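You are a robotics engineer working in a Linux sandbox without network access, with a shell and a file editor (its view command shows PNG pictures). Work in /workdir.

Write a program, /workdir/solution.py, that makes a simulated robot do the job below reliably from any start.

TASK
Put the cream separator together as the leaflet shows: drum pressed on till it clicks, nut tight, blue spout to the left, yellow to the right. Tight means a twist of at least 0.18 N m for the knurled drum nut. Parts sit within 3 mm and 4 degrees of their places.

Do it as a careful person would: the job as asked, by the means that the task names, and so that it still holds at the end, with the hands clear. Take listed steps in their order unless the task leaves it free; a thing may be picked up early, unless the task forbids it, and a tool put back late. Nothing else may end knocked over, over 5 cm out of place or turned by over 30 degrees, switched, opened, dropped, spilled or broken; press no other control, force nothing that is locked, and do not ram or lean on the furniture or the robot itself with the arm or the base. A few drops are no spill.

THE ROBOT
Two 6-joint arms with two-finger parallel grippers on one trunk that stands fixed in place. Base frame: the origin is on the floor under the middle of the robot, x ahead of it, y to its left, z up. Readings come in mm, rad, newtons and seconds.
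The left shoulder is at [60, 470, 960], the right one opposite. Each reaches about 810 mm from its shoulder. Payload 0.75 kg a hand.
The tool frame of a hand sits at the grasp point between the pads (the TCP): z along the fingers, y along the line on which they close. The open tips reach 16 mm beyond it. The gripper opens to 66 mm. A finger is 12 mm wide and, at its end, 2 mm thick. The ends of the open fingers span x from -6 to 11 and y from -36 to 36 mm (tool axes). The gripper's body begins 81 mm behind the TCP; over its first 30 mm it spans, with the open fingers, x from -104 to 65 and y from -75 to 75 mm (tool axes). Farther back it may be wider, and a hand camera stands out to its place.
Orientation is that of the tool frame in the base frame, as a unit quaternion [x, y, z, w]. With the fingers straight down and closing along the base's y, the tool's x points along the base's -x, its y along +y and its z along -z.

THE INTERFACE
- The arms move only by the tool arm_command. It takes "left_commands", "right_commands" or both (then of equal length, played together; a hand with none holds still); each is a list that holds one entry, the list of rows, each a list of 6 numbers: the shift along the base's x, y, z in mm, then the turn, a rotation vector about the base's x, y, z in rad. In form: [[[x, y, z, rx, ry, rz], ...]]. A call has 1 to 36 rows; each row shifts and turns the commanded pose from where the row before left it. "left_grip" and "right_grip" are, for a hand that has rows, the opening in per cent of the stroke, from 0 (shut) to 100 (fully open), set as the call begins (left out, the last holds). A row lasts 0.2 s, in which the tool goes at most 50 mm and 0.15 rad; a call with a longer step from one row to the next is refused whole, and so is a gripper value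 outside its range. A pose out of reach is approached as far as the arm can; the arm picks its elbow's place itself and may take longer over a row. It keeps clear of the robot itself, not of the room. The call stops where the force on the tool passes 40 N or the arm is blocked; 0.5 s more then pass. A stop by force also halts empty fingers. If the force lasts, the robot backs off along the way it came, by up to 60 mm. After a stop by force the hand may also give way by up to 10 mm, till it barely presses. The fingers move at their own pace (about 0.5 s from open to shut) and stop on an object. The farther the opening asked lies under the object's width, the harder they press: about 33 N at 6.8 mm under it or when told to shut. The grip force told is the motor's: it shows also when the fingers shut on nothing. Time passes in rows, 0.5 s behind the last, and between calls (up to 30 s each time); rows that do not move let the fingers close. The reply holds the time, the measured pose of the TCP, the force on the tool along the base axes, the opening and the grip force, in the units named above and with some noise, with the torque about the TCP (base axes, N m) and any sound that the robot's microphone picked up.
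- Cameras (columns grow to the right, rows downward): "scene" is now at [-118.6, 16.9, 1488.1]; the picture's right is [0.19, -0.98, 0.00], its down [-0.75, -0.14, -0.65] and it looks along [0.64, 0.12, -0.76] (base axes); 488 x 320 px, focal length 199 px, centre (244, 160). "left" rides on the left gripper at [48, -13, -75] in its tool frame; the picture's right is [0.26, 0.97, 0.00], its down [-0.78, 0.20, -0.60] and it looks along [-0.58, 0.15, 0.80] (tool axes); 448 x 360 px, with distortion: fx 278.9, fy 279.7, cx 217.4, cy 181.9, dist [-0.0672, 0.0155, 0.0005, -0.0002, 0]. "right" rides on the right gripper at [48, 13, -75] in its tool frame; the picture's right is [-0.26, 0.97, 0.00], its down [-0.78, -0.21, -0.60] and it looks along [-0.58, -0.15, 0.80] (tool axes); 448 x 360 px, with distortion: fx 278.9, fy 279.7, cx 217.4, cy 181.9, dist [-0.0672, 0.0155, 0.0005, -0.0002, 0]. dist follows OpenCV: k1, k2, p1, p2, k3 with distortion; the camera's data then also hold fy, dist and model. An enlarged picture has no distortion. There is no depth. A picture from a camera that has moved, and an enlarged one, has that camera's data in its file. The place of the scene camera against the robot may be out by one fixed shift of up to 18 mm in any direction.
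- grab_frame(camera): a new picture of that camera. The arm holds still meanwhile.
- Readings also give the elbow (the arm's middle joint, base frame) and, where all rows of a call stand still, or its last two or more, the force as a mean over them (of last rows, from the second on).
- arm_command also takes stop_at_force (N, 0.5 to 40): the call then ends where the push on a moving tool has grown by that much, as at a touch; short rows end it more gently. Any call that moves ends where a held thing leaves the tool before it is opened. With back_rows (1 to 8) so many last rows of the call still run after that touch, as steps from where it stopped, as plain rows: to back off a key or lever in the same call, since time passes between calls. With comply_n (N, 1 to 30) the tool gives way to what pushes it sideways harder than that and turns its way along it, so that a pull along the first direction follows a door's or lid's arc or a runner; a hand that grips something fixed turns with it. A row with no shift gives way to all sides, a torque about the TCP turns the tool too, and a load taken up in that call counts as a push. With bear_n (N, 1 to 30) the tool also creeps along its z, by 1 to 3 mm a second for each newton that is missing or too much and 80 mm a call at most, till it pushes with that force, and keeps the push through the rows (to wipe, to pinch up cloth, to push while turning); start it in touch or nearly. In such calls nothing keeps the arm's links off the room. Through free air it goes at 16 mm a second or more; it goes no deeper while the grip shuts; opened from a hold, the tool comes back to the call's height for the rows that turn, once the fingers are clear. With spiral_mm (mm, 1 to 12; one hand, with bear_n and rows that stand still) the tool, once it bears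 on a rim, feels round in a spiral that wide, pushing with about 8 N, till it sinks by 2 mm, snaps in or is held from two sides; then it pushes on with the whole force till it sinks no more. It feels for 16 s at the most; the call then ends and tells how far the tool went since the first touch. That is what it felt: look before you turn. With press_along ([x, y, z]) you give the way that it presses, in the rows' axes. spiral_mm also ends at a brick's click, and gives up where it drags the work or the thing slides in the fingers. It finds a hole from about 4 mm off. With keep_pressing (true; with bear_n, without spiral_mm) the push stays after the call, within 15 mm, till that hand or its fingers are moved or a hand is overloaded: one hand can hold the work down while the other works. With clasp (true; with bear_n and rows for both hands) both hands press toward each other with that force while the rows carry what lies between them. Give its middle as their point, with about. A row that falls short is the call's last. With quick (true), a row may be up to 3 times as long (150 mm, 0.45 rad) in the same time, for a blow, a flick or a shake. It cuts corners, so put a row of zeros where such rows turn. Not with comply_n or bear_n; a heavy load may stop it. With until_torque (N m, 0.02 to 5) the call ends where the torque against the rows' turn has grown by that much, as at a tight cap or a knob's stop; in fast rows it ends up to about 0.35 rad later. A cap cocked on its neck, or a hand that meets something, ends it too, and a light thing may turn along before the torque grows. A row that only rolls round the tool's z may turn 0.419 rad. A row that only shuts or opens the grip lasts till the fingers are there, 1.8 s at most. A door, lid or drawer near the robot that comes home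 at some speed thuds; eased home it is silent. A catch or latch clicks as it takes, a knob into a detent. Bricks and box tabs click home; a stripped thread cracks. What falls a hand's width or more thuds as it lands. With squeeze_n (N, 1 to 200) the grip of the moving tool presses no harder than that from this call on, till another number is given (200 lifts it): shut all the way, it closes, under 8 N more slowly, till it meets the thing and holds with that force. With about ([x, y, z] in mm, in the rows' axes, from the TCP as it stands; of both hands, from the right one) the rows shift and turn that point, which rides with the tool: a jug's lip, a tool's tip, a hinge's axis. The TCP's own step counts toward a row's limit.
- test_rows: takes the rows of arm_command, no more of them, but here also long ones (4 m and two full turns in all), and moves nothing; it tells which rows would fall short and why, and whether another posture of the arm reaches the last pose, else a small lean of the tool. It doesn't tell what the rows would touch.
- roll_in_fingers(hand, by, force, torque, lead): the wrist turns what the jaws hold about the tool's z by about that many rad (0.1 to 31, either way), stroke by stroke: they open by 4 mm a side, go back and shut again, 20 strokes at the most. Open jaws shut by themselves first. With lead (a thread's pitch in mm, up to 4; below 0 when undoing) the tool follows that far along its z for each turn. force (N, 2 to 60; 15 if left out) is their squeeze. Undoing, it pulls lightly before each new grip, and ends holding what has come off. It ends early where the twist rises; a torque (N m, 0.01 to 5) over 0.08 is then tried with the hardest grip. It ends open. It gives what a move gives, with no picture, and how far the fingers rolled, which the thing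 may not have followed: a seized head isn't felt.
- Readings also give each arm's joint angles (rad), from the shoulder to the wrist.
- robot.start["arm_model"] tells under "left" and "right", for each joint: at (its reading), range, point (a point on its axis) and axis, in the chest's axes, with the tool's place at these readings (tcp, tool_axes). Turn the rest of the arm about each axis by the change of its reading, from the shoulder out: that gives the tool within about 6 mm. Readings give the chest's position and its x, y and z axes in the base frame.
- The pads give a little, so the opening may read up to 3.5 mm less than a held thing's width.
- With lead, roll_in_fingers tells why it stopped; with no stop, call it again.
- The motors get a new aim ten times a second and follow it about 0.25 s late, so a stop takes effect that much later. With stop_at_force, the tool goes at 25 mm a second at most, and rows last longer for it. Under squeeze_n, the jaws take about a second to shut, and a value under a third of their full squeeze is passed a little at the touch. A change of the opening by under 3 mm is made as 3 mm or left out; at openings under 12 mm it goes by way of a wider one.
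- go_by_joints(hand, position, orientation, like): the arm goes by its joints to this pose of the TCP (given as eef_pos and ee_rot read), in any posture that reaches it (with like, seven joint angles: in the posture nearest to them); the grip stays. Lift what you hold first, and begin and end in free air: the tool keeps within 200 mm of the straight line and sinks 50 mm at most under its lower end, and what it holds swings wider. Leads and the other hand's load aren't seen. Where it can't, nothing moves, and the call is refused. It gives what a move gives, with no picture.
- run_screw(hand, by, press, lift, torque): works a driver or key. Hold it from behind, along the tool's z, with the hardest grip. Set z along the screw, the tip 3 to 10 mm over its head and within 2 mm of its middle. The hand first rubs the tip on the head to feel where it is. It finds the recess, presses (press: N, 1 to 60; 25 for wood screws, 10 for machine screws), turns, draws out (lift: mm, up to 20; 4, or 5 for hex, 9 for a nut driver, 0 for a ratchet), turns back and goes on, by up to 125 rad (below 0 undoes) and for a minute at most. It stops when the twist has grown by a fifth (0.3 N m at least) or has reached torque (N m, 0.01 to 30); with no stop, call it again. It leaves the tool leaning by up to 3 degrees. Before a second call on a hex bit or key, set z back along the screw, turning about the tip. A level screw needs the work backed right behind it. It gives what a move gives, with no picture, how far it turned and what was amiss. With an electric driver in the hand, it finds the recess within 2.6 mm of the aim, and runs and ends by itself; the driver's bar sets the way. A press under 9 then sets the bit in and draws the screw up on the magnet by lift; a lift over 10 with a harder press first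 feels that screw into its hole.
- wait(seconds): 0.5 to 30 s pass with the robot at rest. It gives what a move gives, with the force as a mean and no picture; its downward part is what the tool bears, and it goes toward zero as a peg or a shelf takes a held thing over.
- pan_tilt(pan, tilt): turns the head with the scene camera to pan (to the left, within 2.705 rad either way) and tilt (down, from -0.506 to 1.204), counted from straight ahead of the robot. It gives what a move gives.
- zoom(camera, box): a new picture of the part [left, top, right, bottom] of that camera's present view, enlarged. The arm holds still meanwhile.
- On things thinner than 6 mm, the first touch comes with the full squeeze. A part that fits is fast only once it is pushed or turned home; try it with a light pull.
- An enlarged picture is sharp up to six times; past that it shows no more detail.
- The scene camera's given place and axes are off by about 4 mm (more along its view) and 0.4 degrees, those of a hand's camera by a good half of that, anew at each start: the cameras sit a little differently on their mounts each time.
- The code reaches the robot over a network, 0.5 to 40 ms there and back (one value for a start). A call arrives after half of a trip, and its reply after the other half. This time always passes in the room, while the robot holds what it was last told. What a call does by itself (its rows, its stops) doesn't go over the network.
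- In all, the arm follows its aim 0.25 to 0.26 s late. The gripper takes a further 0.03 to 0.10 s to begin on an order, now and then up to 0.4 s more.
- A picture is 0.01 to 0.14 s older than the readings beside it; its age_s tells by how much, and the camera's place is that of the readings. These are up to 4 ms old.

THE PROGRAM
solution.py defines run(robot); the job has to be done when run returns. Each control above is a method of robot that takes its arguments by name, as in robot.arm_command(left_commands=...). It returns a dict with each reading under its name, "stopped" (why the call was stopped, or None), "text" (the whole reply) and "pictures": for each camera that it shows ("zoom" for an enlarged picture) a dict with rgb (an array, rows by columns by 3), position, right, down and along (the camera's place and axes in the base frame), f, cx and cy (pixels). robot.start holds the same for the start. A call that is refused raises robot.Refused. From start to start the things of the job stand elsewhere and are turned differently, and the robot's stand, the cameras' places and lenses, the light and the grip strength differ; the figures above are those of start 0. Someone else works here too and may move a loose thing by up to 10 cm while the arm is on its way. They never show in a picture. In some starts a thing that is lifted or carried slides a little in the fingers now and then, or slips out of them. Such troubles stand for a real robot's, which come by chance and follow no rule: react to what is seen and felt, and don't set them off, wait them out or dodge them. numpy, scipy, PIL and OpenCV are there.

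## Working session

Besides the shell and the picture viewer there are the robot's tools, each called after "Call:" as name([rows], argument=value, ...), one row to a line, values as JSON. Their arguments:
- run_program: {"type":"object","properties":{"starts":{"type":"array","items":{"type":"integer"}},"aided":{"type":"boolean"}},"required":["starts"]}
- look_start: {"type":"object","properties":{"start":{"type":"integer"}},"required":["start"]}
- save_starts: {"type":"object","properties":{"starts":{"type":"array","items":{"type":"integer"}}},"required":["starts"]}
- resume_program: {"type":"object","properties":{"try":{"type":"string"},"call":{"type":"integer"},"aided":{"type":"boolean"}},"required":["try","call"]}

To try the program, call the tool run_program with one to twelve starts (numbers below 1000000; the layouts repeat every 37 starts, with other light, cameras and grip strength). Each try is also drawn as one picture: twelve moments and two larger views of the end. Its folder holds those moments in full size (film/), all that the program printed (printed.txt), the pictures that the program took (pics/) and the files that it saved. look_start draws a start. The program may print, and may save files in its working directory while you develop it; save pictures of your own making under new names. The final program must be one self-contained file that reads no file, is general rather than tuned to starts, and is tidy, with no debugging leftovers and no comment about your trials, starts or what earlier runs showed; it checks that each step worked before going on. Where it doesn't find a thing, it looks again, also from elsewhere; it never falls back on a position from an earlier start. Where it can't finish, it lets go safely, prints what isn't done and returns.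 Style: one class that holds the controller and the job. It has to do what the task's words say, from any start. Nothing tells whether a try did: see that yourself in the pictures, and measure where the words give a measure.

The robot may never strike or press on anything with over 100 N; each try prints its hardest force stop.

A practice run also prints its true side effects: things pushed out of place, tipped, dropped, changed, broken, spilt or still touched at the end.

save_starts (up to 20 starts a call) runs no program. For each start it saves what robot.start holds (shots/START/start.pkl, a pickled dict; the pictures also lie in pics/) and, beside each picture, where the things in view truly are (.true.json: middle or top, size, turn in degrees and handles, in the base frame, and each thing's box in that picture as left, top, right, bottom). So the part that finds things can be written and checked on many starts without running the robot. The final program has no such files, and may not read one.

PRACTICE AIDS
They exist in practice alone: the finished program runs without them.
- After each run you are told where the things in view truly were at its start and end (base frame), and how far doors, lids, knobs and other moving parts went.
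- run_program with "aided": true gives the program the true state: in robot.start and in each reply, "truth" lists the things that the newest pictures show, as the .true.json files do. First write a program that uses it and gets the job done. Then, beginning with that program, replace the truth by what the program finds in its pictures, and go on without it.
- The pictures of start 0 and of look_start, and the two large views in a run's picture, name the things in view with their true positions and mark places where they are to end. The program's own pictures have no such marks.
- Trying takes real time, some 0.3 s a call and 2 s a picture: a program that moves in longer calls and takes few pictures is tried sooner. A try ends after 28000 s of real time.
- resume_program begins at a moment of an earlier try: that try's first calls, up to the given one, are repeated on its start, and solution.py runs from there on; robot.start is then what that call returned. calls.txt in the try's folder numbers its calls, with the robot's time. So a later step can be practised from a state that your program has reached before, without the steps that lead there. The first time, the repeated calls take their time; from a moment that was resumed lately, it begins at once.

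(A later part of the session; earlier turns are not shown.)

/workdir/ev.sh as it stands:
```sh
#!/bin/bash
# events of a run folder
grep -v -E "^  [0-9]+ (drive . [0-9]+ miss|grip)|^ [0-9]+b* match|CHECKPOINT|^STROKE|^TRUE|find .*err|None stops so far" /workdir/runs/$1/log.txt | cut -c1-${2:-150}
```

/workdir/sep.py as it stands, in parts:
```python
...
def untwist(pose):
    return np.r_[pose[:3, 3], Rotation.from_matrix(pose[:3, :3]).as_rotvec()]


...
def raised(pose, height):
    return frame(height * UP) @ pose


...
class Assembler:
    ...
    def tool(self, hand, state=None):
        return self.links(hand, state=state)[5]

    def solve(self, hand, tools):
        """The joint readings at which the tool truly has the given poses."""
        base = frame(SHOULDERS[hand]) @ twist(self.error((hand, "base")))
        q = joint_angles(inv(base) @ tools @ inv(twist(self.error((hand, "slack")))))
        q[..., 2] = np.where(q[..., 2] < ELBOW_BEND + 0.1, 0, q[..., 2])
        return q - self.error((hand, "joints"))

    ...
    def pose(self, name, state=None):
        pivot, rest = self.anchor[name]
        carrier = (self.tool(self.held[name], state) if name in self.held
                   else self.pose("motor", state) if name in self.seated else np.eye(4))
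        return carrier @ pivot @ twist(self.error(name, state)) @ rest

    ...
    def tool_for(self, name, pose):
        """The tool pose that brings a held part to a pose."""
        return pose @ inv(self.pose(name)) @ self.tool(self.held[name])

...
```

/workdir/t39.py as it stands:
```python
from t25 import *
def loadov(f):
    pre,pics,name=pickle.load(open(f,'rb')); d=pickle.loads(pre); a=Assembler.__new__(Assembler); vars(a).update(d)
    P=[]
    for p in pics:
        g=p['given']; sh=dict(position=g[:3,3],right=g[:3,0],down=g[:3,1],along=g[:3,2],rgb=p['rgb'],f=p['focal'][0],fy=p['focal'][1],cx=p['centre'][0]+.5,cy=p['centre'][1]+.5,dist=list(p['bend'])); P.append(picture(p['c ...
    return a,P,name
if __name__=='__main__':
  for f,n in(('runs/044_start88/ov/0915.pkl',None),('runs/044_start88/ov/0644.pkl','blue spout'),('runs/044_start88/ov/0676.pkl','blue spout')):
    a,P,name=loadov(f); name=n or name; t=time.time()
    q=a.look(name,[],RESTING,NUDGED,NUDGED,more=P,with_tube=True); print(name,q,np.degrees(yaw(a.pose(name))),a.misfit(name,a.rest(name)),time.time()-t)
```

```bash
cd /workdir; for s in 188 203 206 208 211 212 213 217 221 195 218 210; do echo "== $s"; ./ev.sh 048_start$s 170 | grep -v -E "^PLAN|^TRANSFER .* True|PRESS True|heard: snap|BEAR_DOWN|leaflet|HEADING|^END"; grep ^STROKE runs/048_start$s/log.txt | tail -2 | cut -c1-150; done
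```

```text
== 188
   !161 arm_command stopped in row 6 (right hand): the held thing left the tool; the commanded pose is now the measured one stopped in row 6 (right hand): the held thing 
  161 drive r 14 FAILED miss [-137.7 -92.5 -94.5|-2.3 -1.0 -32.3] F [ 1 -1  0] w0.0 
 161 TRAVEL False
 161 BRING False
TRANSFER cover False 
 170 ASTRAY ['cover'] []
 177 ASTRAY ['cover'] []
   !571 arm_command stopped in row 11 (right hand): the held thing left the tool; the commanded pose is now the measured one stopped in row 11 (right hand): the held thin
  571 drive r 20 FAILED miss [3.1 0.4 10.2|0.1 -1.5 44.7] F [0 0 1] w0.0 {'push': 0, 'learn': False}
 916 SETTLE False
 921 SETTLE False
 926 SETTLE False
 931 ALIGN False
 931 INSERT False
 934 PUT_BACK None
TRANSFER bowl False 
INSPECT []
EST blu[-0.3 -0.5]180.0 yel[ 0.6 -0.4]-0.4 cha[-0.7  0.3] flo[-0.4  0.6] bow[-1.4  0.8] sto[-1.4  0.3]90.9
TRU blu[ 0. -1.]180/886 yel[0. 0.]0/912 cha[-1.  0.]-42/943 flo[-2.  0.]-166/949 bow[-2.  1.]-96/1000 sto[-2.  0.]91/1018 motor [516.0, -78.0] -90.0
STROKE (range(7, 14, 2), 200, 2) 0.4 h163.1 rel 257 z926 motor [516.0, -78.0] -90 helper [-3  4 21] [ -1.3  41.6 131.4]
STROKE (range(7, 14, 2), 200, 2) 0.47 h163.1 rel 256 z926 motor [516.0, -78.0] -90 helper [-2  3 22] [ -1.3  41.6 131.4]
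== 203
 969 APPROACH False
TRANSFER stopper False [167.46 208.84   0.46   0.  ]
INSPECT []
EST blu[0.1 0.1]-179.9 yel[-0.3  0.1]1.3 cha[ 0.7 -0.9] flo[-0.8  0.6] bow[ 1.4 -0.8] sto[ 1.7 -1.1]91.8
TRU blu[0. 0.]-180/886 yel[0. 0.]1/912 cha[ 0. -1.]-127/943 flo[-1. -1.]-96/949 bow[ 2. -1.]55/1000 sto[ 1. -2.]92/1018 motor [515.0, -26.0] -90.0
STROKE (range(7, 14, 2), 200, 2) 0.43 h162.1 rel 327 z926 motor [515.0, -26.0] -90 helper [ 0  1 20] [  6.6  39.  131. ]
STROKE (range(7, 14, 2), 200, 2) 0.44 h162.1 rel 327 z926 motor [515.0, -26.0] -90 helper [ 0  1 20] [  6.6  39.1 131. ]
== 206
 562 ASTRAY ['float'] [('flo', np.float64(0.29), 88)]
 568 ASTRAY ['float'] [('flo', np.float64(0.27), 88)]
INSPECT []
EST blu[-0.1 -0.5]179.9 yel[ 0.2 -0.1]1.6 cha[1.1 0.2] flo[-1.1 -0.6] bow[1.3 1.1] sto[1.6 0.4]89.9
TRU blu[0. 0.]180/886 yel[1. 0.]2/912 cha[0. 1.]-99/943 flo[-1.  0.]112/949 bow[0. 1.]172/1000 sto[0. 1.]-90/1018 motor [515.0, -26.0] -90.0
STROKE (range(7, 14, 2), 200, 2) 0.41 h163.0 rel 49 z926 motor [515.0, -26.0] -90 helper [-1  1 20] [  6.1  40.6 130. ]
STROKE (range(7, 14, 2), 200, 2) 0.37 h163.0 rel 49 z926 motor [515.0, -26.0] -90 helper [ 0  0 19] [  6.1  40.7 130. ]
== 208
 97 APPROACH False
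TRANSFER cone False 
 103 ASTRAY ['cone'] []
 110 ASTRAY ['cone'] []
INSPECT []
EST blu[-0.1 -0.2]-179.9 yel[ 0.1 -0.1]-0.0 cha[ 0.1 -1.4] flo[-0.8 -1.1] bow[ 0.6 -1.1] sto[ 0.5 -1.8]90.5
TRU blu[-1. -1.]-180/886 yel[-1.  0.]0/912 cha[ 0. -1.]-109/943 flo[-1. -2.]-50/949 bow[ 0. -2.]-143/1000 sto[-1. -2.]90/1018 motor [516.0, -26.0] -90.0
STROKE (range(7, 14, 2), 200, 2) 0.51 h163.0 rel 143 z926 motor [516.0, -26.0] -90 helper [ 1  1 20] [  6.4  41.5 130.5]
STROKE (range(7, 14, 2), 200, 2) 0.38 h162.9 rel 143 z926 motor [516.0, -26.0] -90 helper [ 0  0 19] [  6.4  41.7 130.5]
== 211
 858 APPROACH False
TRANSFER stopper False [185.11 208.7    0.28   0.  ]
INSPECT []
EST blu[-0.  -0.6]179.8 yel[-1.1 -1. ]0.9 cha[ 0.2 -1.6] flo[ 0.1 -0.4] bow[-0.1 -0.9] sto[-0.1 -1.2]89.7
TRU blu[0. 0.]180/886 yel[ 0. -1.]1/912 cha[ 0. -1.]-119/943 flo[ 0. -2.]-164/949 bow[ 0. -1.]162/1000 sto[-1. -1.]90/1018 motor [516.0, -26.0] -90.0
STROKE (range(7, 14, 2), 200, 2) 0.52 h162.2 rel 318 z926 motor [516.0, -26.0] -90 helper [ 0  1 19] [  5.3  39.9 131.2]
STROKE (range(7, 14, 2), 200, 2) 0.39 h162.2 rel 318 z926 motor [516.0, -26.0] -90 helper [ 0  1 19] [  5.4  40.  131.1]
== 212
INSPECT []
EST blu[-0.5  0.1]-180.0 yel[-0.7  0.5]-0.1 cha[0.2 0.9] flo[ 0.3 -1.4] bow[0.2 0.6] sto[0.5 0.5]90.0
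TRU blu[-1.  0.]-180/886 yel[-2.  0.]0/912 cha[-1.  1.]-60/943 flo[-1. -1.]-151/949 bow[-1.  1.]-60/1000 sto[-1.  1.]-90/1018 motor [515.0, -26.0] -90.0
STROKE (range(7, 14, 2), 200, 2) 0.53 h162.7 rel 18 z926 motor [515.0, -26.0] -90 helper [ 1  0 19] [  6.6  41.  129.9]
STROKE (range(7, 14, 2), 200, 2) 0.47 h162.7 rel 18 z926 motor [515.0, -26.0] -90 helper [ 0  1 19] [  6.6  41.  129.9]
== 213
   !77 arm_command stopped in row 9 (right hand): the held thing left the tool; the commanded pose is now the measured one heard: thud | stopped in row 9 (right hand): th
  77 drive r 20 FAILED miss [-56.3 31.3 19.7|-0.6 0.1 12.5] F [-1  0  0] w0.0 
 77 TRAVEL False
 77 BRING False
TRANSFER drum False 
 86 ASTRAY ['drum'] []
 93 ASTRAY ['drum'] []
INSPECT []
EST blu[-1.1  0.1]179.9 yel[-0.2  0.4]0.6 cha[0.6 1.2] flo[-0.5 -0.9] bow[1.2 0.2] sto[1.6 0.2]90.0
TRU blu[-1.  1.]180/886 yel[0. 1.]1/912 cha[0. 2.]-31/943 flo[-1.  1.]-41/949 bow[1. 1.]-30/1000 sto[1. 1.]-91/1018 motor [566.0, -77.0] -90.0
STROKE (range(6, 13, 2), 200, 2) 0.43 h162.7 rel 110 z926 motor [566.0, -77.0] -90 helper [-1  1 19] [-10.   41.2 131. ]
STROKE (range(6, 13, 2), 200, 2) 0.39 h162.5 rel 110 z926 motor [566.0, -77.0] -90 helper [ 0  1 20] [-10.   41.3 131. ]
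== 217
INSPECT ['stopper']
EST blu[ 0.8 -0.6]179.8 yel[ 0.4 -0.2]0.5 cha[1.3 0. ] flo[-0.4  0.6] bow[ 1.2 -0.8] sto[ 1.6 -1.2]90.1
TRU blu[ 1. -1.]180/886 yel[ 1. -1.]1/912 cha[1. 0.]-160/943 flo[0. 0.]60/949 bow[ 1. -1.]-94/1000 sto[ 1. -2.]90/1018 motor [516.0, 27.0] -90.0
INSPECT []
EST blu[ 0.8 -0.7]179.8 yel[ 0.4 -0.3]0.7 cha[1.2 0.1] flo[-0.4  0.6] bow[ 1.4 -0.3] sto[ 1.  -0.7]89.0
TRU blu[ 1. -1.]180/886 yel[ 1. -1.]1/912 cha[1. 0.]-159/943 flo[0. 0.]60/949 bow[ 1. -1.]-94/1000 sto[ 1. -1.]89/1018 motor [516.0, 27.0] -90.0
STROKE (range(7, 14, 2), 200, 2) 0.45 h163.2 rel 205 z926 motor [516.0, 27.0] -90 helper [ 0  0 18] [  5.8 -40.9 129.1]
STROKE (range(7, 14, 2), 200, 2) 0.38 h163.2 rel 205 z926 motor [516.0, 27.0] -90 helper [ 0 -1 19] [  5.8 -41.  129.1]
== 221
INSPECT []
EST blu[ 0.9 -0. ]-180.0 yel[0.6 0.1]0.4 cha[-1.2  0.3] flo[-1.2  0.6] bow[ 0.6 -0.8] sto[ 0.8 -0.3]90.1
TRU blu[ 1. -1.]-180/886 yel[1. 0.]1/912 cha[0. 0.]-128/943 flo[-1.  0.]165/949 bow[ 1. -1.]-171/1000 sto[ 1. -1.]90/1018 motor [515.0, -27.0] -90.0
STROKE (range(7, 14, 2), 200, 2) 0.43 h163.2 rel 351 z926 motor [515.0, -27.0] -90 helper [ 0  1 19] [  4.8  43.  131.1]
STROKE (range(7, 14, 2), 200, 2) 0.44 h163.1 rel 351 z926 motor [515.0, -27.0] -90 helper [ 1  1 19] [  5.   42.8 131.1]
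== 195
  route left True 2.0s
INSPECT []
EST blu[-0.  -0.3]-180.0 yel[ 0.4 -0.8]0.4 cha[-0.1 -1.2] flo[ 0.5 -0.9] bow[-1.4  0.3] sto[0.2 0.8]-89.6
TRU blu[0. 1.]-180/886 yel[1. 0.]0/912 cha[0. 0.]-92/943 flo[ 0. -1.]-176/949 bow[-1.  1.]160/1000 sto[-1.  1.]90/1018 motor [515.0, -27.0] -90.0
STROKE (range(7, 14, 2), 200, 2) 0.38 h163.1 rel 235 z926 motor [515.0, -27.0] -90 helper [ 0  1 21] [  4.4  41.7 131.6]
STROKE (range(7, 14, 2), 200, 2) 0.38 h163.1 rel 230 z926 motor [515.0, -27.0] -90 helper [-1  0 20] [  4.2  42.  131.6]
== 218
TRANSFER stopper False 
 938 ASTRAY ['stopper'] []
 946 ASTRAY ['stopper'] []
INSPECT []
EST blu[0.1 0.1]-179.8 yel[0.2 0.6]0.5 cha[-0.1 -0.3] flo[ 0.2 -0.3] bow[-0.4  0.5] sto[0.4 0.6]89.5
TRU blu[0. 0.]-180/886 yel[0. 0.]1/912 cha[-1.  0.]-15/943 flo[ 0. -1.]161/949 bow[-1.  0.]-118/1000 sto[-1.  0.]-91/1018 motor [564.0, -75.0] -90.0
STROKE (range(5, 12, 2), 200, 2) 0.51 h162.6 rel 327 z926 motor [564.0, -75.0] -90 helper [ 0  1 19] [ -7.7  41.2 131.5]
STROKE (range(5, 12, 2), 200, 2) 0.49 h162.5 rel 327 z926 motor [564.0, -75.0] -90 helper [ 0  0 18] [ -7.7  41.1 131.4]
== 210
INSPECT []
EST blu[ 0.8 -0.5]-179.3 yel[ 0.9 -0.3]0.7 cha[0.7 0.5] flo[-0.3 -0.8] bow[0.7 1. ] sto[0.6 1. ]89.3
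TRU blu[0. 0.]-179/886 yel[1. 0.]1/912 cha[0. 0.]-121/943 flo[-1.  0.]113/949 bow[0. 1.]-168/1000 sto[-1.  1.]89/1018 motor [515.0, -126.0] -90.0
STROKE (range(7, 14, 2), 200, 2) 0.38 h162.7 rel 2 z926 motor [515.0, -126.0] -90 helper [ 0  1 19] [ -3.8  40.6 130.4]
STROKE (range(7, 14, 2), 200, 2) 0.34 h162.6 rel 359 z926 motor [515.0, -126.0] -90 helper [-1  0 19] [ -3.7  40.8 130.4]
```

View /workdir/runs/048_start188/film.png

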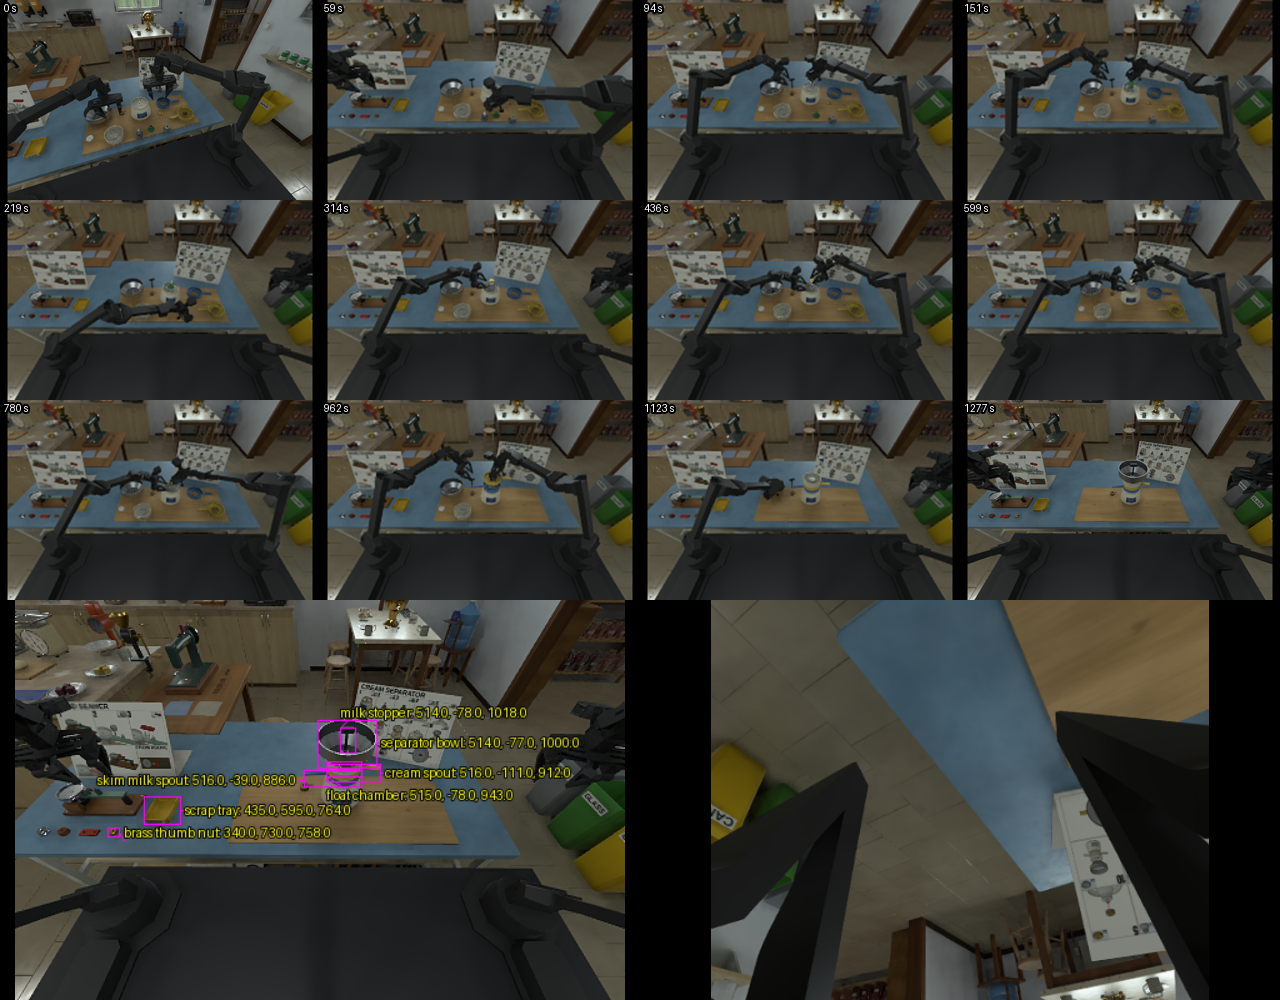

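```bash
cd /workdir && r(){ awk -v a=$2 -v b=$3 '{n=$1; gsub(/[!b]/,"",n); if (n+0>=a && n+0<=b) print}' runs/048_start$1/log.txt | cut -c1-${4:-200}; }; echo 188; r 188 895 945; echo; r 188 560 580; echo 203; r 203 955 975; echo 211; r 211 850 862; echo 218; r 218 895 950
```

```text
188
  895 drive r 3 miss [-1.6 0.3 3.8|0.3 -0.0 -0.3] F [3 0 3] w57.3 
  896 grip l 30 -> 30.1 f0.0
  897 drive l 6 miss [-0.5 0.6 1.6|-0.5 -0.1 0.0] F [ 1 -1  2] w30.1 
 0898 match bowl q0.84 L:bow84/106 (52.3 304.7 -0.2 tilt -0.2 -0.2) err[-0.8  2.5 -0.2] tt0
  899 drive l 4 miss [0.9 -0.3 -0.5|-0.4 -0.2 0.1] F [0 0 1] w30.1 
 0900 match bowl q0.80 L:bow80/82 (52.4 304.8 -0.1 tilt -0.1 -0.3) err[-0.6  2.6 -0.1] tt0
  901 drive l 3 miss [0.4 0.1 -0.5|-0.4 -0.1 -0.1] F [ 0 -1  2] w30.1 
 0902 match bowl q0.69 L:bow69/62 (52.3 304.9 -0.3 tilt -0.2 -0.4) err[-0.8  2.6 -0.3] tt0
  903 drive l 1 miss [-0.2 0.0 -0.4|0.0 0.1 -0.1] F [-4  5  1] w30.1 
  905 grip l 0 -> 2.2 f29.4
  906 drive l 2 miss [-1.5 0.9 -4.9|0.5 0.7 0.1] F [ 0 -1 -6] w2.2 
 0907 match bowl q0.88 L:bow88/32 (46.9 299.6 9.4 tilt 0.2 -0.8) err[-1.  -3.   1.4] tt1
  908 drive l 20 miss [1.9 -1.1 -10.6|0.9 1.0 0.3] F [ 4 -4  0] w1.9 
  909 grip r 66 -> 65.9 f0.0
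  910 drive r 3 miss [-0.3 -0.6 2.0|-0.3 -0.0 -0.1] F [-7 -2 -5] w65.9 
  911 drive l 17 miss [0.5 0.2 1.2|0.1 -0.1 -0.0] F [ 1 -2 -1] w1.9 
 0916 match bowl q0.63 S:bow61/326 L:bow46/38 R:yel27,cha40,bow63/388 S:hol40,bow60/246 R:yel29,bow67/359 (6.3 -0.8 208.1 tilt -3.3 0.5) err[-1.1  0.6  1.1] tt4
 916 SETTLE False
 0921 match bowl q0.69 S:bow74/329 L:bow42/46 R:yel33,cha30,bow67/384 S:hol40,bow72/247 R:yel21,cha32,bow68/358 (6.3 -0.9 207.6 tilt -3.7 0.5) err[-1.4  0.5  1.5] tt4
 921 SETTLE False
 0926 match bowl q0.70 S:bow78/327 L:bow46/51 R:yel33,cha20,bow67/383 S:hol40,bow75/246 R:yel29,cha41,bow66/358 (6.2 -0.9 207.3 tilt -3.7 0.4) err[-1.5  0.4  1.2] tt4
 926 SETTLE False
 0931 match bowl q0.70 S:bow78/327 L:bow43/52 R:yel34,cha19,bow66/383 S:hol41,bow76/246 R:yel29,cha29,bow66/359 (6.1 -1.0 207.1 tilt -3.7 0.4) err[-1.6  0.3  1. ] tt4
 931 ALIGN False
 931 INSERT False
  932 drive l 32 miss [-3.6 1.2 0.3|-0.6 0.2 0.2] F [ 1 -2 -1] w1.9 
  933 drive l 2 miss [-4.5 1.8 0.5|-0.3 0.7 0.3] F [-8  5  5] w1.9 {'push': 3, 'learn': False}
  934 drive l 1 miss [-0.1 -0.2 -0.1|0.0 0.0 0.0] F [ 2 -2 -2] w1.9 {'learn': False}
 934 PUT_BACK None
  936 grip l 30 -> 30.1 f0.1
  937 drive l 6 miss [1.2 -0.2 3.4|-0.5 -0.7 -0.1] F [ 0  1 -2] w30.1 
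 0940 match bowl q0.70 S:boa15,hol29,bow90/38 L:bow90/111 R:sto48,cha39,flo27,bow59/270 (48.0 311.0 0.7 tilt -0.2 -0.5) err[-0.1  0.6  0.6] tt0

  560 drive r 1 miss [-0.6 0.6 -0.1|-0.1 0.0 0.1] F [ 1  1 -1] w45.8 
  562 grip r 0 -> 27.4 f30.1
  563 drive r 2 miss [1.0 0.4 1.4|-0.1 0.2 0.3] F [-1 -2  8] w27.4 {'push': 2, 'learn': False}
  564 drive r 2 miss [1.1 0.4 1.2|-0.2 -0.0 0.0] F [-1 -1  8] w27.4 {'push': 2, 'learn': False}
  565 drive r 2 miss [1.2 0.2 1.4|-0.1 -0.2 -0.1] F [1 0 3] w27.4 {'push': 2, 'learn': False}
  566 grip r 46 -> 46.2 f0.1
  567 drive r 14 miss [-0.3 0.6 0.5|0.4 -0.3 -0.1] F [-8 -5  0] w46.2 {'learn': False}
 0568 match nut q0.66 R:mot28,bow21,nut66/101 (-0.1 -0.3 162.8 tilt 0.4 -0.1) err[-0.  -0.3  0.8] tt0
  570 grip r 0 -> 28.0 f7.7
   !571 arm_command stopped in row 11 (right hand): the held thing left the tool; the commanded pose is now the measured one stopped in row 11 (right hand): the held thing left the tool; the commanded
  571 drive r 20 FAILED miss [3.1 0.4 10.2|0.1 -1.5 44.7] F [0 0 1] w0.0 {'push': 0, 'learn': False}
  573 grip r 46 -> 46.2 f0.1
  574 drive r 2 miss [-0.7 -0.2 -1.7|-0.1 0.3 0.1] F [-6 -4  0] w46.2 {'learn': False}
  575 drive r 6 miss [-0.6 0.8 -3.9|0.1 0.5 -0.2] F [5 4 0] w46.2 
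  576 drive l 6 miss [0.2 1.0 -4.0|0.2 0.3 0.3] F [2 0 2] w65.9 
  577 drive r 3 miss [-0.2 0.1 -1.7|0.0 0.2 -0.1] F [3 0 3] w46.2 
203
 0956 match bowl q0.75 S:bow76/227 L:bow76/352 R:bow74/182 S:bow75/178 L:sto3,sto3,bow76/227 (0.7 -0.6 199.8 tilt 0.1 -0.1) err[-0.1  1.3 -0.2] tt0
  964 drive r 3 miss [2.7 -0.6 1.5|-0.1 -0.4 0.3] F [ 3 -1  2] w29.8 
  965 grip l 36 -> 36.0 f0.0
  966 drive l 6 miss [0.9 1.2 0.9|-0.1 0.2 0.1] F [-2  0  2] w36.0 
 0967 match stopper q0.35/0.41 L:sto35/24,sto41/68 (117.8 131.2 -8.0 tilt -0.2 -0.1 yaw 103.6) err[ 9.6  3.1 -7.9] tt0
 0967b match stopper q0.50/0.75 L:sto50/29,sto75/43 (109.1 131.5 -1.7 tilt -0.8 -1.9 yaw 101.5) err[ 0.4  1.7 -1.7] tt0
  968 drive l 5 miss [-0.7 0.9 2.6|-0.1 -0.4 0.1] F [-8  3  3] w36.0 
 0969 match stopper q0.58/0.36 L:sto58/24,sto36/70 (109.3 129.8 -1.5 tilt -0.7 -1.3 yaw 101.4) err[ 0.6  0.6 -1.4] tt0
 0969b match stopper q0.71/0.78 L:sto71/23,sto78/26 (109.0 127.1 -0.6 tilt -0.1 -0.5 yaw 102.8) err[ 0.9 -1.3 -0.5] tt0
 969 APPROACH False
211
  855 drive r 3 miss [-0.3 1.3 0.1|0.2 0.1 0.2] F [ 3 -1  2] w66.1 
  856 grip l 64 -> 63.8 f0.1
  857 drive l 30 miss [0.5 0.3 6.3|-0.1 -0.3 -0.3] F [-4  1  2] w63.8 
 0858 match stopper q0.46/0.04 L:sto46/17,sto4/58 (118.7 152.0 -7.9 tilt -0.1 -0.0 yaw 18.0) err[ 8.6  3.  -7.8] tt0
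 0858b match stopper q0.95/0.74 L:sto95/21,sto74/48 (109.8 148.7 -0.5 tilt 0.1 0.2 yaw 18.3) err[-0.1 -0.1 -0.4] tt0
 858 APPROACH False
218
 0896 match bowl q0.74 S:bow76/272 L:bow64/192 R:bow86/176 S:bow77/211 L:bow69/183 (0.0 0.3 200.1 tilt -0.1 0.0) err[1.  0.4 0.1] tt0
  904 drive r 3 miss [0.4 -0.6 4.3|0.6 -0.8 -0.0] F [3 0 3] w29.9 
  905 drive l 11 miss [-1.4 1.4 2.8|-0.0 -0.1 0.3] F [-10   7   0] w65.8 
 0906 match stopper q0.84 L:sto84/44 (125.2 128.7 -8.4 tilt -0.0 0.1 yaw 54.9) err[ 0.2  0.8 -0.3] tt0
  907 drive l 5 miss [-0.5 -1.3 2.4|-0.3 -0.3 0.1] F [-10   6   2] w65.8 
 0908 match stopper q0.99/0.78 L:sto99/16,sto78/74 (125.2 128.9 -8.3 tilt -0.0 0.1 yaw 54.9) err[ 0.1  0.9 -0.2] tt0
  909 drive l 3 miss [0.0 -1.2 0.4|-0.2 0.0 0.0] F [-10   5   2] w65.8 
 0910 match stopper q0.99/0.62 L:sto99/28,sto62/78 (125.1 129.0 -8.3 tilt 0.0 -0.1 yaw 54.9) err[ 0.1  1.  -0.2] tt0
  911 drive l 1 miss [0.2 -0.8 0.6|-0.1 -0.2 -0.1] F [10 -7 -3] w65.8 
  912 drive l 1 miss [-0.6 -0.3 -0.7|0.3 0.2 0.0] F [-2  0 -2] w65.8 
  914 grip l 0 -> 42.9 f33.0
  915 drive l 2 miss [0.7 -0.5 -1.5|-0.0 0.0 -0.0] F [ 2 -1 -3] w42.9 
 0916 match stopper q0.98/0.82 L:sto98/28,sto82/50 (121.7 130.9 7.1 tilt 3.0 -2.6 yaw 54.8) err[-1.6  1.6 -0.9] tt1
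  917 drive l 28 miss [-0.8 0.6 1.3|-0.4 0.1 -0.3] F [-4  6  1] w42.9 
  918 grip r 66 -> 66.0 f0.0
  919 drive r 3 miss [0.3 -1.2 1.1|0.1 -0.1 0.3] F [1 0 3] w66.0 
 0922 match stopper q0.61/0.79 S: L:sto98/28,sto77/50 R:sto48/81,sto87/8 (-165.4 241.8 17.2 tilt -0.2 -0.3 yaw 160.1) err[-0.6 -0.5  0.3] tt3
  923 drive l 3 miss [-1.5 0.4 0.1|0.0 0.4 0.0] F [-4  5  8] w42.9 {'push': 4, 'learn': False}
 0926 match stopper q0.70/0.74 S: L:sto94/28,sto74/50 R:sto62/77 (-166.3 241.7 0.2 tilt 0.1 -0.3 yaw 159.8) err[-0.2  0.4  0.3] tt3
  928 grip l 64 -> 63.8 f0.1
  929 drive l 6 miss [0.7 0.5 0.4|-0.2 0.0 0.1] F [-5  9  0] w63.8 
 0932 match stopper q0.02/0.20 S: L:sto0/25,sto16/76 R:sto3/100,sto30/27 (-166.3 241.7 0.2 tilt 0.1 -0.3 yaw 159.8) err[10.8 56.4 43.3] tt93
 0932b match stopper q0.01/0.16 S: L:sto0/29,sto13/76 R:sto2/105,sto23/27 (-166.3 241.7 0.2 tilt 0.1 -0.3 yaw 159.8) err[10.8 56.4 43.3] tt93
 938 ASTRAY ['stopper'] []
  939 drive l 3 miss [1.3 0.2 0.6|0.1 0.2 -0.1] F [3 0 3] w63.8 
  940 drive r 3 miss [1.0 -0.1 3.5|0.3 -0.5 0.2] F [ 1  1 -2] w66.0 
 946 ASTRAY ['stopper'] []
 946 find stopper 3.3 1s (-166.6 236.3 13.8 tilt -12.5 -76.9 yaw -12.3) err[-0.9  0.5  1.1] tt93
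  948 grip r 26 -> 26.0 f0.1
  949 drive r 16 miss [0.0 -1.3 1.6|0.2 -0.4 -0.4] F [-4 -6  2] w26.0 
 0950 match stopper q0.68/0.86 R:sto68/115,sto86/20 (-165.7 236.2 12.5 tilt -12.8 -76.6 yaw -12.7) err[-0.2  0.5  0.1] tt93
```

```bash
cd /workdir && grep -n "^PLAN bowl" runs/048_start188/log.txt; cat > t70.py <<'E'
from t39 import *
np.set_printoptions(precision=2,suppress=True,linewidth=220)
a,P,name=loadov('runs/048_start188/ov/0921.pkl'); move=a.move
print(a.q['left'], a.solve('left',a.tool_for('bowl',raised(move.goal,11))), a.solve('left',raised(move.goal@move.hold,11)), untwist(inv(move.hold)@inv(a.pose(name))@a.tool('left')))
E
OMP_NUM_THREADS=1 python t70.py; grep -c "SETTLE False" runs/04[3-8]*/log.txt | grep -v ":0"
```

```text
663:PLAN bowl left w4 tilt 45->45 final True cost 4.2 0.2s
699:PLAN bowl left w4 tilt 46->45 final True cost 6.8 0.1s
[-0.89  0.92  0.37  0.51  1.24 -0.61] [-0.89  0.98  0.01  0.46  1.38 -0.56] [-0.88  0.84  0.51  0.46  1.16 -0.55] [ 0.93 -0.5   0.03 -0.05  0.05 -0.06]
runs/043_start72/log.txt:5
runs/043_start94/log.txt:4
runs/044_start105/log.txt:1
runs/044_start90/log.txt:1
runs/045_start81/log.txt:1
runs/045_start88/log.txt:3
runs/046_start127/log.txt:14
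runs/046_start128/log.txt:1
runs/046_start131/log.txt:4
runs/046_start136/log.txt:1
runs/047_start149/log.txt:7
runs/047_start168/log.txt:1
runs/047_start173/log.txt:3
runs/047_start178/log.txt:1
runs/047_start181/log.txt:7
runs/047_start183/log.txt:1
runs/048_start188/log.txt:3
```

```bash
cd /workdir && cat src/b_shapes.py src/c_pictures.py src/f_fit.py src/g_find.py | cut -c1-200 | head -330
```

```text
# ---------------------------------------------------------------- shapes

def thinned(points, step):
    """About one point for each cube of the given size, in shuffled order."""
    kept = np.unique(np.round(points / step).astype(int), axis=0, return_index=True)[1]
    return points[np.random.default_rng(0).permutation(kept)]


def lathe(profile, place=np.eye(4)):
    """A body of revolution from (radius, height, whether the crease there shows as an edge)."""
    profile = np.array(profile, float)
    corners, rings = profile[:, :2], []
    for a, b in zip(corners, corners[1:]):
        for r, z in np.linspace(a, b, int(norm(b - a) / 1.5) + 2):
            angles = np.linspace(0, 2 * PI, int(r * 4.2) + 2)
            rings.append(np.c_[r * np.cos(angles), r * np.sin(angles), np.full(len(angles), z)])
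    middle = (corners[:, 1].min() + corners[:, 1].max()) / 2
    return Record(profile=corners, creases=np.flatnonzero(profile[:, 2]), planes=None, place=place,
                  skin=moved(place, np.vstack(rings)), centre=middle * UP,
                  size=norm(corners - (0, middle), axis=1).max())


def block(*sections, step=1.5, rounding=0.0):
    """The convex body around rectangles, each (z, x from, x to, y from, y to)."""
    corners = np.array([(x, y, s[0]) for s in sections for x in s[1:3] for y in s[3:5]], float)
    hull, skin = ConvexHull(corners), []
    for triangle in corners[hull.simplices]:
        n = int(norm(triangle - triangle[[1, 2, 0]], axis=1).max() / step) + 1
        i, j = np.triu_indices(n + 1)
        skin.append(np.c_[i, j - i, n - j] / n @ triangle)
    centre = corners.mean(0)
    return Record(corners=corners, planes=np.unique(hull.equations.round(5), axis=0), place=np.eye(4),
                  skin=np.vstack([thinned(np.vstack(skin), step), corners]), centre=centre,
                  size=norm(corners - centre, axis=1).max(), rounding=rounding)


def box(x, y, z, step=1.5, rounding=0.0):
    return block((z[0], *x, *y), (z[1], *x, *y), step=step, rounding=rounding)


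def tube(length):
    return lathe([(0, 0, 0), (9.3, 0, 0), (9.3, length, 1), (0, length, 0)],
                 frame((0, -60.5, 18), (PI / 2 + 6.7 / length, 0, 0)))


def tray(hole, length):
    """A spout: a ring-shaped tray with a tube."""
    return [lathe([(hole, 6.5, 0), (54.5, 0, 0), (54.5, 6.3, 0), (60, 6.3, 1), (60, 32.1, 1), (57.1, 32.1, 1),
                   (57.1, 9.5, 0), (hole + 3.3, 9.5, 0), (hole + 3.3, 22.2, 1), (hole, 22.2, 1), (hole, 6.5, 1)]),
            tube(length)]


TABLE, BOARD_THICKNESS = 750.0, 8.0
BOARD_HALF = np.array([165.0, 400.0])
SHAPES = {
    "board": [box((-165, 165), (-400, 400), (-0.1, 0), 10)],
    "leaflet": [box((0, 2), (-211, 211), (0, 300), 3)],
    "holder": [lathe([(6.6, 0, 0), (18.5, 0, 1), (18.5, 20, 1), (6.6, 20, 1), (6.6, 0, 0)])],
    "motor": [lathe([(0, 0, 0), (72.6, 0, 0), (76.2, 8, 1), (76, 20.7, 0), (68.7, 70.8, 0), (65, 95, 0),
                     (60, 100.2, 1), (60, 118.1, 1), (57.3, 118.1, 1), (57.3, 100.2, 0), (11.6, 100.2, 0),
                     (11.6, 106.5, 1), (5, 106.5, 0), (5, 123, 0), (3.8, 124.5, 1), (0, 124.5, 0)])],
    "drum": [lathe([(0, 0, 0), (28.8, 0, 1), (28.8, 12, 1), (25, 12, 0), (11.2, 34, 1), (7, 34, 0),
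                    (7, 56, 1), (5.1, 56, 0), (5.1, 69, 1), (0, 69, 0)])],
    "cone": [lathe([(24, 0, 0), (25.9, 0, 1), (13.8, 20, 0), (10.7, 20, 0), (10.7, 34, 1), (7.5, 34, 1),
                    (7.5, 18, 0), (24, 0, 0)])],
    "cover": [lathe([(27, 0, 0), (29.1, 0, 1), (29.1, 7.6, 1), (17.6, 28.2, 1), (17.6, 43, 0), (16.6, 44.1, 1),
                     (7.5, 44.1, 1), (7.5, 28, 0), (27, 0, 0)])],
    "nut": [lathe([(6.3, 0, 0), (14.4, 0, 1), (14.4, 10.9, 0), (13.7, 12, 1), (6.3, 12, 1), (6.3, 0, 0)])],
    "blue spout": tray(31.7, 79.5),
    "yellow spout": tray(21.8, 64.8),
    "chamber": [lathe([(0, 0, 0), (54.5, 0, 0), (54.5, 6.5, 0), (60, 6.5, 1), (60, 42.1, 1), (57.1, 42.1, 1),
                       (57.1, 12, 0), (26.3, 12, 0), (26.3, 24, 1), (23.5, 24, 1), (23.5, 16, 0), (0, 16, 0)])],
    "float": [lathe([(0, 0, 0), (19.6, 0, 0), (21.6, 2, 1), (21.6, 16, 1), (19.6, 18.1, 1), (3.9, 18.1, 0),
                     (3.9, 22, 0), (3, 23.1, 1), (0, 23.1, 0)])],
    "bowl": [lathe([(0, 0, 0), (54.7, 0, 1), (54.7, 6.5, 0), (57.1, 6.5, 0), (91.8, 42.1, 1), (91.8, 84, 1),
                    (88.1, 84, 1), (88.1, 42.8, 1), (57, 10.2, 1), (11.8, 10.2, 0), (11.8, 26.3, 1), (7.8, 26.3, 1),
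                    (7.8, 8, 0), (0, 8, 0)])],
    "stopper": [lathe([(0, 0, 0), (5.7, 0, 1), (5.7, 18.5, 0), (10, 18.5, 1), (10, 22.3, 1), (4.85, 22.3, 0),
                       (4.85, 86.8, 0), (0, 86.8, 0)]), box((-21.7, 21.7), (-5.8, 5.8), (86.8, 104.2), rounding=2.5)],
}

SKINS = {name: np.vstack([body.skin for body in bodies]) for name, bodies in SHAPES.items()}
SPARSE = {name: thinned(skin, 5) for name, skin in SKINS.items()}
DENSE = {name: thinned(skin, 2.5) for name, skin in SKINS.items()}
ROUND = [name for name, bodies in SHAPES.items() if len(bodies) == 1 and bodies[0].planes is None]

# The hand in tool axes. A finger's pad lies at y = 0.
FINGER = block((16, -1, 8, 0, 2), (0, -6, 11, 0, 8), (-20, -15, 16, 0, 17), (-50, -35, 26, 0, 27),
               (-78, -30, 32, 0, 29), step=4)
FINGER_UNDERSIDE = np.array([10.0, 0, 5])
PAD = block((16, -1, 8, 0, 0.1), (0, -6, 11, 0, 0.1), (-5, -8, 12, 0, 0.1), step=1).skin
PALM = [block((-100, -20, 15, -76, 76), (-76, -20, 15, -76, 76), step=6),
        box((-38, 33), (-35, 35), (-100, -76), 6), box((-40, 18), (-28, 28), (-140, -100), 6),
        box((-112, -40), (-25, 25), (-140, -93), 6), box((-35, 35), (-35, 35), (-215, -140), 8)]
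CAMERA_CASE = {"left": box((33, 65), (-24, -3), (-93, -73), 5), "right": box((33, 65), (3, 24), (-93, -73), 5)}
CAMERA_MOUNT = {"left": ((48, -13, -75), (-0.58, 0.15, 0.8)), "right": ((48, 13, -75), (-0.58, -0.15, 0.8))}
ARM_LINK = box((-40, 320), (-40, 40), (-40, 40), 12)


def touches(hand, tool, opening, points):
    """Whether a hand comes too close to any of the points."""
    local = moved(inv(tool), points)
    beside = np.c_[local[:, 0], abs(local[:, 1]) - opening / 2, local[:, 2]]
    tests = [(FINGER, beside, 2.0)] + [(body, local, 5.0) for body in PALM + [CAMERA_CASE[hand]]]
    return any((body.planes[:, :3] @ spots.T + body.planes[:, 3:]).max(0).min() < margin
               for body, spots, margin in tests)


def outline(body, eye, step):
    """Points on a body's creases and silhouette seen from eye, with tangents and surface normals."""
    if body.planes is not None:
        parts = [np.zeros((0, 9))]
        for a, b in itertools.combinations(body.corners, 2):
            outward = np.sign((a + b) / 2 - body.centre) * (a == b)
            if np.count_nonzero(outward) == 2 and np.count_nonzero(outward * (eye - a) > 0) == 1:
                n = int(np.clip(norm(b - a) / step, 1, 120))
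                across = unit(np.cross(b - a, eye - a))
                inset = body.rounding * (outward - across * np.sign(across @ outward))
                points = a - inset + np.outer((np.arange(n) + 0.5) / n, b - a)
                normal = unit(outward) + inset / 0.4
                parts.append(np.c_[points, np.tile(np.r_[unit(b - a), normal], (n, 1))])
        return np.split(np.vstack(parts), 3, axis=1)
    corners = body.profile
    along = unit(np.diff(corners, axis=0))
    outward = along[:, ::-1] * (1, -1)
    at_corner = unit(np.r_[outward[:1], outward] + np.r_[outward, outward[-1:]])
    bearing, rows = np.arctan2(eye[1], eye[0]), [np.zeros((0, 8))]
    for i in body.creases:
        n = int(np.clip(2 * PI * corners[i, 0] / step, 8, 100))
        rows.append(np.c_[bearing + (np.arange(n) + 0.5) * 2 * PI / n,
                          np.tile([*corners[i], 0, 0, *at_corner[i], 1], (n, 1))])
    for a, b, direction, normal in zip(corners, corners[1:], along, outward):
        if b[1] - a[1] > 2:
            grazing = (a[0] + direction[0] / direction[1] * (eye[2] - a[1])) / (norm(eye[:2]) + 1e-6)
            if abs(grazing) < 0.98:
                n = int(np.clip(norm(b - a) / step, 1, 25))
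                places = a + np.outer((np.arange(n) + 0.5) / n, b - a)
                rows += [np.c_[np.full(n, bearing + side * np.arccos(grazing)), places,
                               np.tile([*direction, *normal, 0], (n, 1))] for side in (1, -1)]
    rows = np.vstack(rows)
    c, s = np.cos(rows[:, 0]), np.sin(rows[:, 0])
    points, tangents, normals = (np.c_[rows[:, k] * c, rows[:, k] * s, rows[:, k + 1]] for k in (1, 3, 5))
    return points, tangents + rows[:, 7:] * np.c_[-s, c, 0 * c], normals


def hides(body, points, eye, margin):
    """Which points a body hides from the eye; all in the body's axes."""
    rays = eye - points
    share = np.clip(((body.centre - points) * rays).sum(1) / (rays ** 2).sum(1), 0, 1)
    near = norm(points + share[:, None] * rays - body.centre, axis=1) < body.size + margin
    if not near.any():
        return near
    p, d = points[near], rays[near]
    if body.planes is not None:
        rate = d @ body.planes[:, :3].T + 1e-9
        t = (margin - p @ body.planes[:, :3].T - body.planes[:, 3]) / rate
        near[near] = np.where(rate < 0, t, 0).max(1).clip(0) < np.where(rate > 0, t, 1).min(1).clip(None, 1)
        return near
    (r0, z0), (dr, dz) = body.profile[:-1].T, np.diff(body.profile, axis=0).T
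    dz = np.where(abs(dz) < 1e-3, 1e-3, dz)
    radius, growth = r0 + dr / dz * (p[:, 2:] - z0), dr / dz * d[:, 2:]
    a = (d[:, :2] ** 2).sum(1)[:, None] - growth ** 2 + 1e-12
    b = (p[:, :2] * d[:, :2]).sum(1)[:, None] - radius * growth
    square = b * b - a * ((p[:, :2] ** 2).sum(1)[:, None] - radius ** 2)
    t = (np.multiply.outer((1, -1), np.sqrt(abs(square))) - b) / a
    part = (p[:, 2:] + t * d[:, 2:] - z0) / dz
    near[near] = ((square > 0) & (t > 0) & (t < 1) & (part >= 0) & (part <= 1)).any((0, 2))
    return near


# ---------------------------------------------------------------- pictures

def picture(camera, shot):
    """A camera's picture with its lens data and a field that holds the direction of its edges."""
    given = frame(shot["position"], Rotation.from_matrix(
        np.c_[shot["right"], shot["down"], shot["along"]]).as_rotvec())
    rgb = np.ascontiguousarray(shot["rgb"][..., :3])
    tones = np.sqrt(rgb.astype(np.float32) / 255 + 0.02)
    tones = cv2.GaussianBlur(2 * tones - tones.mean(2, keepdims=True), (0, 0), 0.8)
    smooth = cv2.GaussianBlur(tones, (0, 0), 0.6)
    slope = (cv2.Sobel(smooth, -1, 1, 0) + 1j * cv2.Sobel(smooth, -1, 0, 1)) / 8
    field = (slope ** 2).sum(2)
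    power, across = abs(field), np.angle(field) / 2
    rows, columns = np.indices(power.shape, np.float32)
    noise = np.sqrt(np.median(power[power > 0])) if power.any() else 1.0
    for side in (1, -1):
        field *= power >= cv2.remap(power, columns + side * np.cos(across), rows + side * np.sin(across),
                                    cv2.INTER_LINEAR)
    return Record(camera=camera, given=given, rgb=rgb, tones=tones, noise=noise, blurred={},
                  field=(field / (power + (4 * noise) ** 2)).astype(np.complex64),
                  size=np.array(power.shape[::-1]), bend=shot.get("dist", (0, 0))[:2],
                  focal=np.array([shot["f"], shot.get("fy", shot["f"])]),
                  centre=np.array([shot["cx"], shot["cy"]]) - 0.5)


def project(pic, points):
    flat = points[..., :2] / np.maximum(points[..., 2:], 1)
    square = np.minimum((flat ** 2).sum(-1, keepdims=True), 2)
    return flat * (1 + pic.bend[0] * square + pic.bend[1] * square ** 2) * pic.focal + pic.centre


def in_picture(pic, points):
    pixels = project(pic, points)
    return (points[:, 2] > 25) & ((pixels > 3) & (pixels < pic.size - 4)).all(1)


def trace(pic, camera, points, tangents):
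    """Pixels of outline points, the outline's normals there, and the pixels' rate per mm of shift."""
    local = moved(inv(camera), points)
    pixels = project(pic, local)
    rates = np.stack([project(pic, local + 0.01 * axis) - pixels for axis in camera[:3, :3]], -1) / 0.01
    along = unit((rates @ tangents[..., None])[..., 0])
    return pixels, along[:, ::-1] * (1, -1), rates


def agreement(pic, pixels, normals, blur):
    """How well edges run along outlines, summed over their points; pixels is points x 2 x trials."""
    if blur not in pic.blurred:
        pairs = pic.field.view(np.float32).reshape(pic.field.shape + (2,))
        field = (cv2.GaussianBlur(pairs, (0, 0), blur) * np.float32(2.5 * blur)).view(np.complex64)[..., 0]
        field[[0, -1]] = field[:, [0, -1]] = 0
        pic.blurred[blur] = (field / np.maximum(abs(field), 1)).ravel()
    columns, rows = ((pixels[:, k] + 0.5).astype(np.int32).clip(0, pic.size[k] - 1) for k in (0, 1))
    wanted = ((normals[:, 0] - 1j * normals[:, 1]) ** 2).astype(np.complex64)
    return (wanted @ pic.blurred[blur][rows * pic.size[0] + columns]).real


def nearest_edges(pic, pixels, normals, reach):
    """The distance along each normal to the likeliest edge, and how clear that edge is."""
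    offsets = np.arange(-int(reach) - 2, int(reach) + 2.01, 0.5)
    line = pixels[:, None] + offsets[:, None] * normals[:, None]
    aside = 1.5 * normals[:, None, ::-1] * (1, -1)
    before, middle, after = (cv2.remap(pic.tones, (line + k * aside).astype(np.float32), None, cv2.INTER_LINEAR,
                                       borderMode=cv2.BORDER_REPLICATE) for k in (-1, 0, 1))
    profile = (before + middle + after) / 3
    slope = norm(profile[:, 2:] - profile[:, :-2], axis=2)
    left, peak, right, offsets = slope[:, :-2], slope[:, 1:-1], slope[:, 2:], offsets[2:-2]
    crosswise = norm(after - before, axis=2)[:, 2:-2] / 3
    clear = peak / (peak + 4 * pic.noise) * (
        (peak >= left) & (peak > right) & (peak > 2.5 * pic.noise) & (peak > 2 * crosswise))
    best = np.arange(len(pixels)), (clear * np.exp(-(offsets / reach) ** 2)).argmax(1)
    shift = 0.25 * (left[best] - right[best]) / (left[best] - 2 * peak[best] + right[best] - 1e-9)
    return offsets[best[1]] + shift.clip(-0.25, 0.25), clear[best]


def unhidden(points, eye, obstacles):
    seen = np.ones(len(points), bool)
    for body, to_body, margin in obstacles:
        if seen.any():
            seen[seen] = ~hides(body, moved(to_body, points[seen]), moved(to_body, eye), margin)
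    return seen


def as_obstacles(bodies, pose):
    return [(body, inv(pose @ body.place), 0.0) for body in bodies]


def visible_outline(pic, camera, bodies, pose, obstacles, spacing=5):
    """The outline points of a part that a camera sees, and their tangents, in the part's axes."""
    eye, found = moved(inv(pose), camera[:3, 3]), []
    for body in bodies:
        step = spacing * norm(eye - moved(body.place, body.centre)) / pic.focal[0]
        points, tangents, normals = outline(body, moved(inv(body.place), eye), step)
        found.append(np.c_[moved(body.place, points), tangents @ body.place[:3, :3].T,
                           moved(body.place, points + 0.4 * normals)])
    found = np.vstack(found)
    found = found[in_picture(pic, moved(inv(camera) @ pose, found[:, :3]))]
    found = found[unhidden(moved(pose, found[:, 6:]), camera[:3, 3], obstacles)]
    return found[:, :3], found[:, 3:6]


    # ------------------------------------------------------------ fitting shapes to pictures

    def sensitivity(self, pose_of, keys, state):
        """How a pose shifts and turns in the room with each entry of the state."""
        rates, back = np.zeros((6, len(state))), inv(pose_of(state))
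        for key in keys:
            for i in range(self.slot[key].start, self.slot[key].stop):
                change = pose_of(state + 1e-6 * (np.arange(len(state)) == i)) @ back - np.eye(4)
                rates[:, i] = change[(0, 1, 2, 2, 0, 1), (3, 3, 3, 1, 2, 0)] / 1e-6
        return rates

    def views(self, pics, names, state):
        """One record for each body in each picture: its visible outline and what moves it there."""
        def arm(hand):
            return [(hand, kind) for kind in ARM_ERRORS] if hand in SIDE else []

        found, part_rates = [], {}
        for pic in pics:
            camera, obstacles = self.camera(pic, state), self.obstacles(pic, state)
            camera_rates = self.sensitivity(lambda s: self.camera(pic, s), arm(pic.camera) or ["scene"], state)
            for name, body in ((name, body) for name in names for body in SHAPES[name]):
                pose = self.pose(name, state)
                points, tangents = visible_outline(pic, camera, [body], pose, obstacles)
                if len(points) < 8:
                    continue
                if name not in part_rates:
                    keys = [name] + arm(self.held.get(name)) + ["motor"] * (name in self.seated)
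                    part_rates[name] = self.sensitivity(lambda s: self.pose(name, s), keys, state)
                scale = pic.focal[0] / np.median(norm(moved(pose, points) - camera[:3, 3], axis=1))
                found.append(Record(pic=pic, name=name, body=body, points=points, tangents=tangents, scale=scale,
                                    rates=part_rates[name] - camera_rates, quality=0.0))
        return found

    def traced(self, view, state):
        """A view's pixels and normals, and the pixels' rates with the part's shift and turn."""
        pose = self.pose(view.name, state)
        points = moved(pose, view.points)
        pixels, normals, rates = trace(view.pic, self.camera(view.pic, state), points,
                                       view.tangents @ pose[:3, :3].T)
        return pixels, normals, np.concatenate([rates, np.cross(points[:, None], rates)], -1)

    def search(self, views, state):
        """Samples the state within its uncertainty for the one whose outlines lie best on edges."""
        values, vectors = np.linalg.eigh(self.cov)
        root = vectors * np.sqrt(values.clip(0))
        every, parts = 1 + sum(len(view.points) for view in views) // 300, []
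        for view in views:
            pixels, normals, rates = (array[::every] for array in self.traced(view, state))
            parts.append((view.pic, pixels, normals, rates @ (view.rates @ root)))
        across = np.vstack([(normals[..., None] * rates).sum(1) for _, _, normals, rates in parts])
        _, sway, ways = np.linalg.svd(across / np.sqrt(len(across)), full_matrices=False)
        if sway[0] < 1.5:
            return state
        ways, sway = ways[sway > 0.4][:10], sway[sway > 0.4][:10]
        blur = 2 ** int(np.clip(np.log2(sway[0] / 2.5), 1, 3))
        trials = self.random.normal(size=(int(np.clip(300 * np.prod(np.maximum(sway / blur, 1)), 600, 12000)),
                                          len(sway))) * 1.2
        trials[0] = 0
        while True:
```

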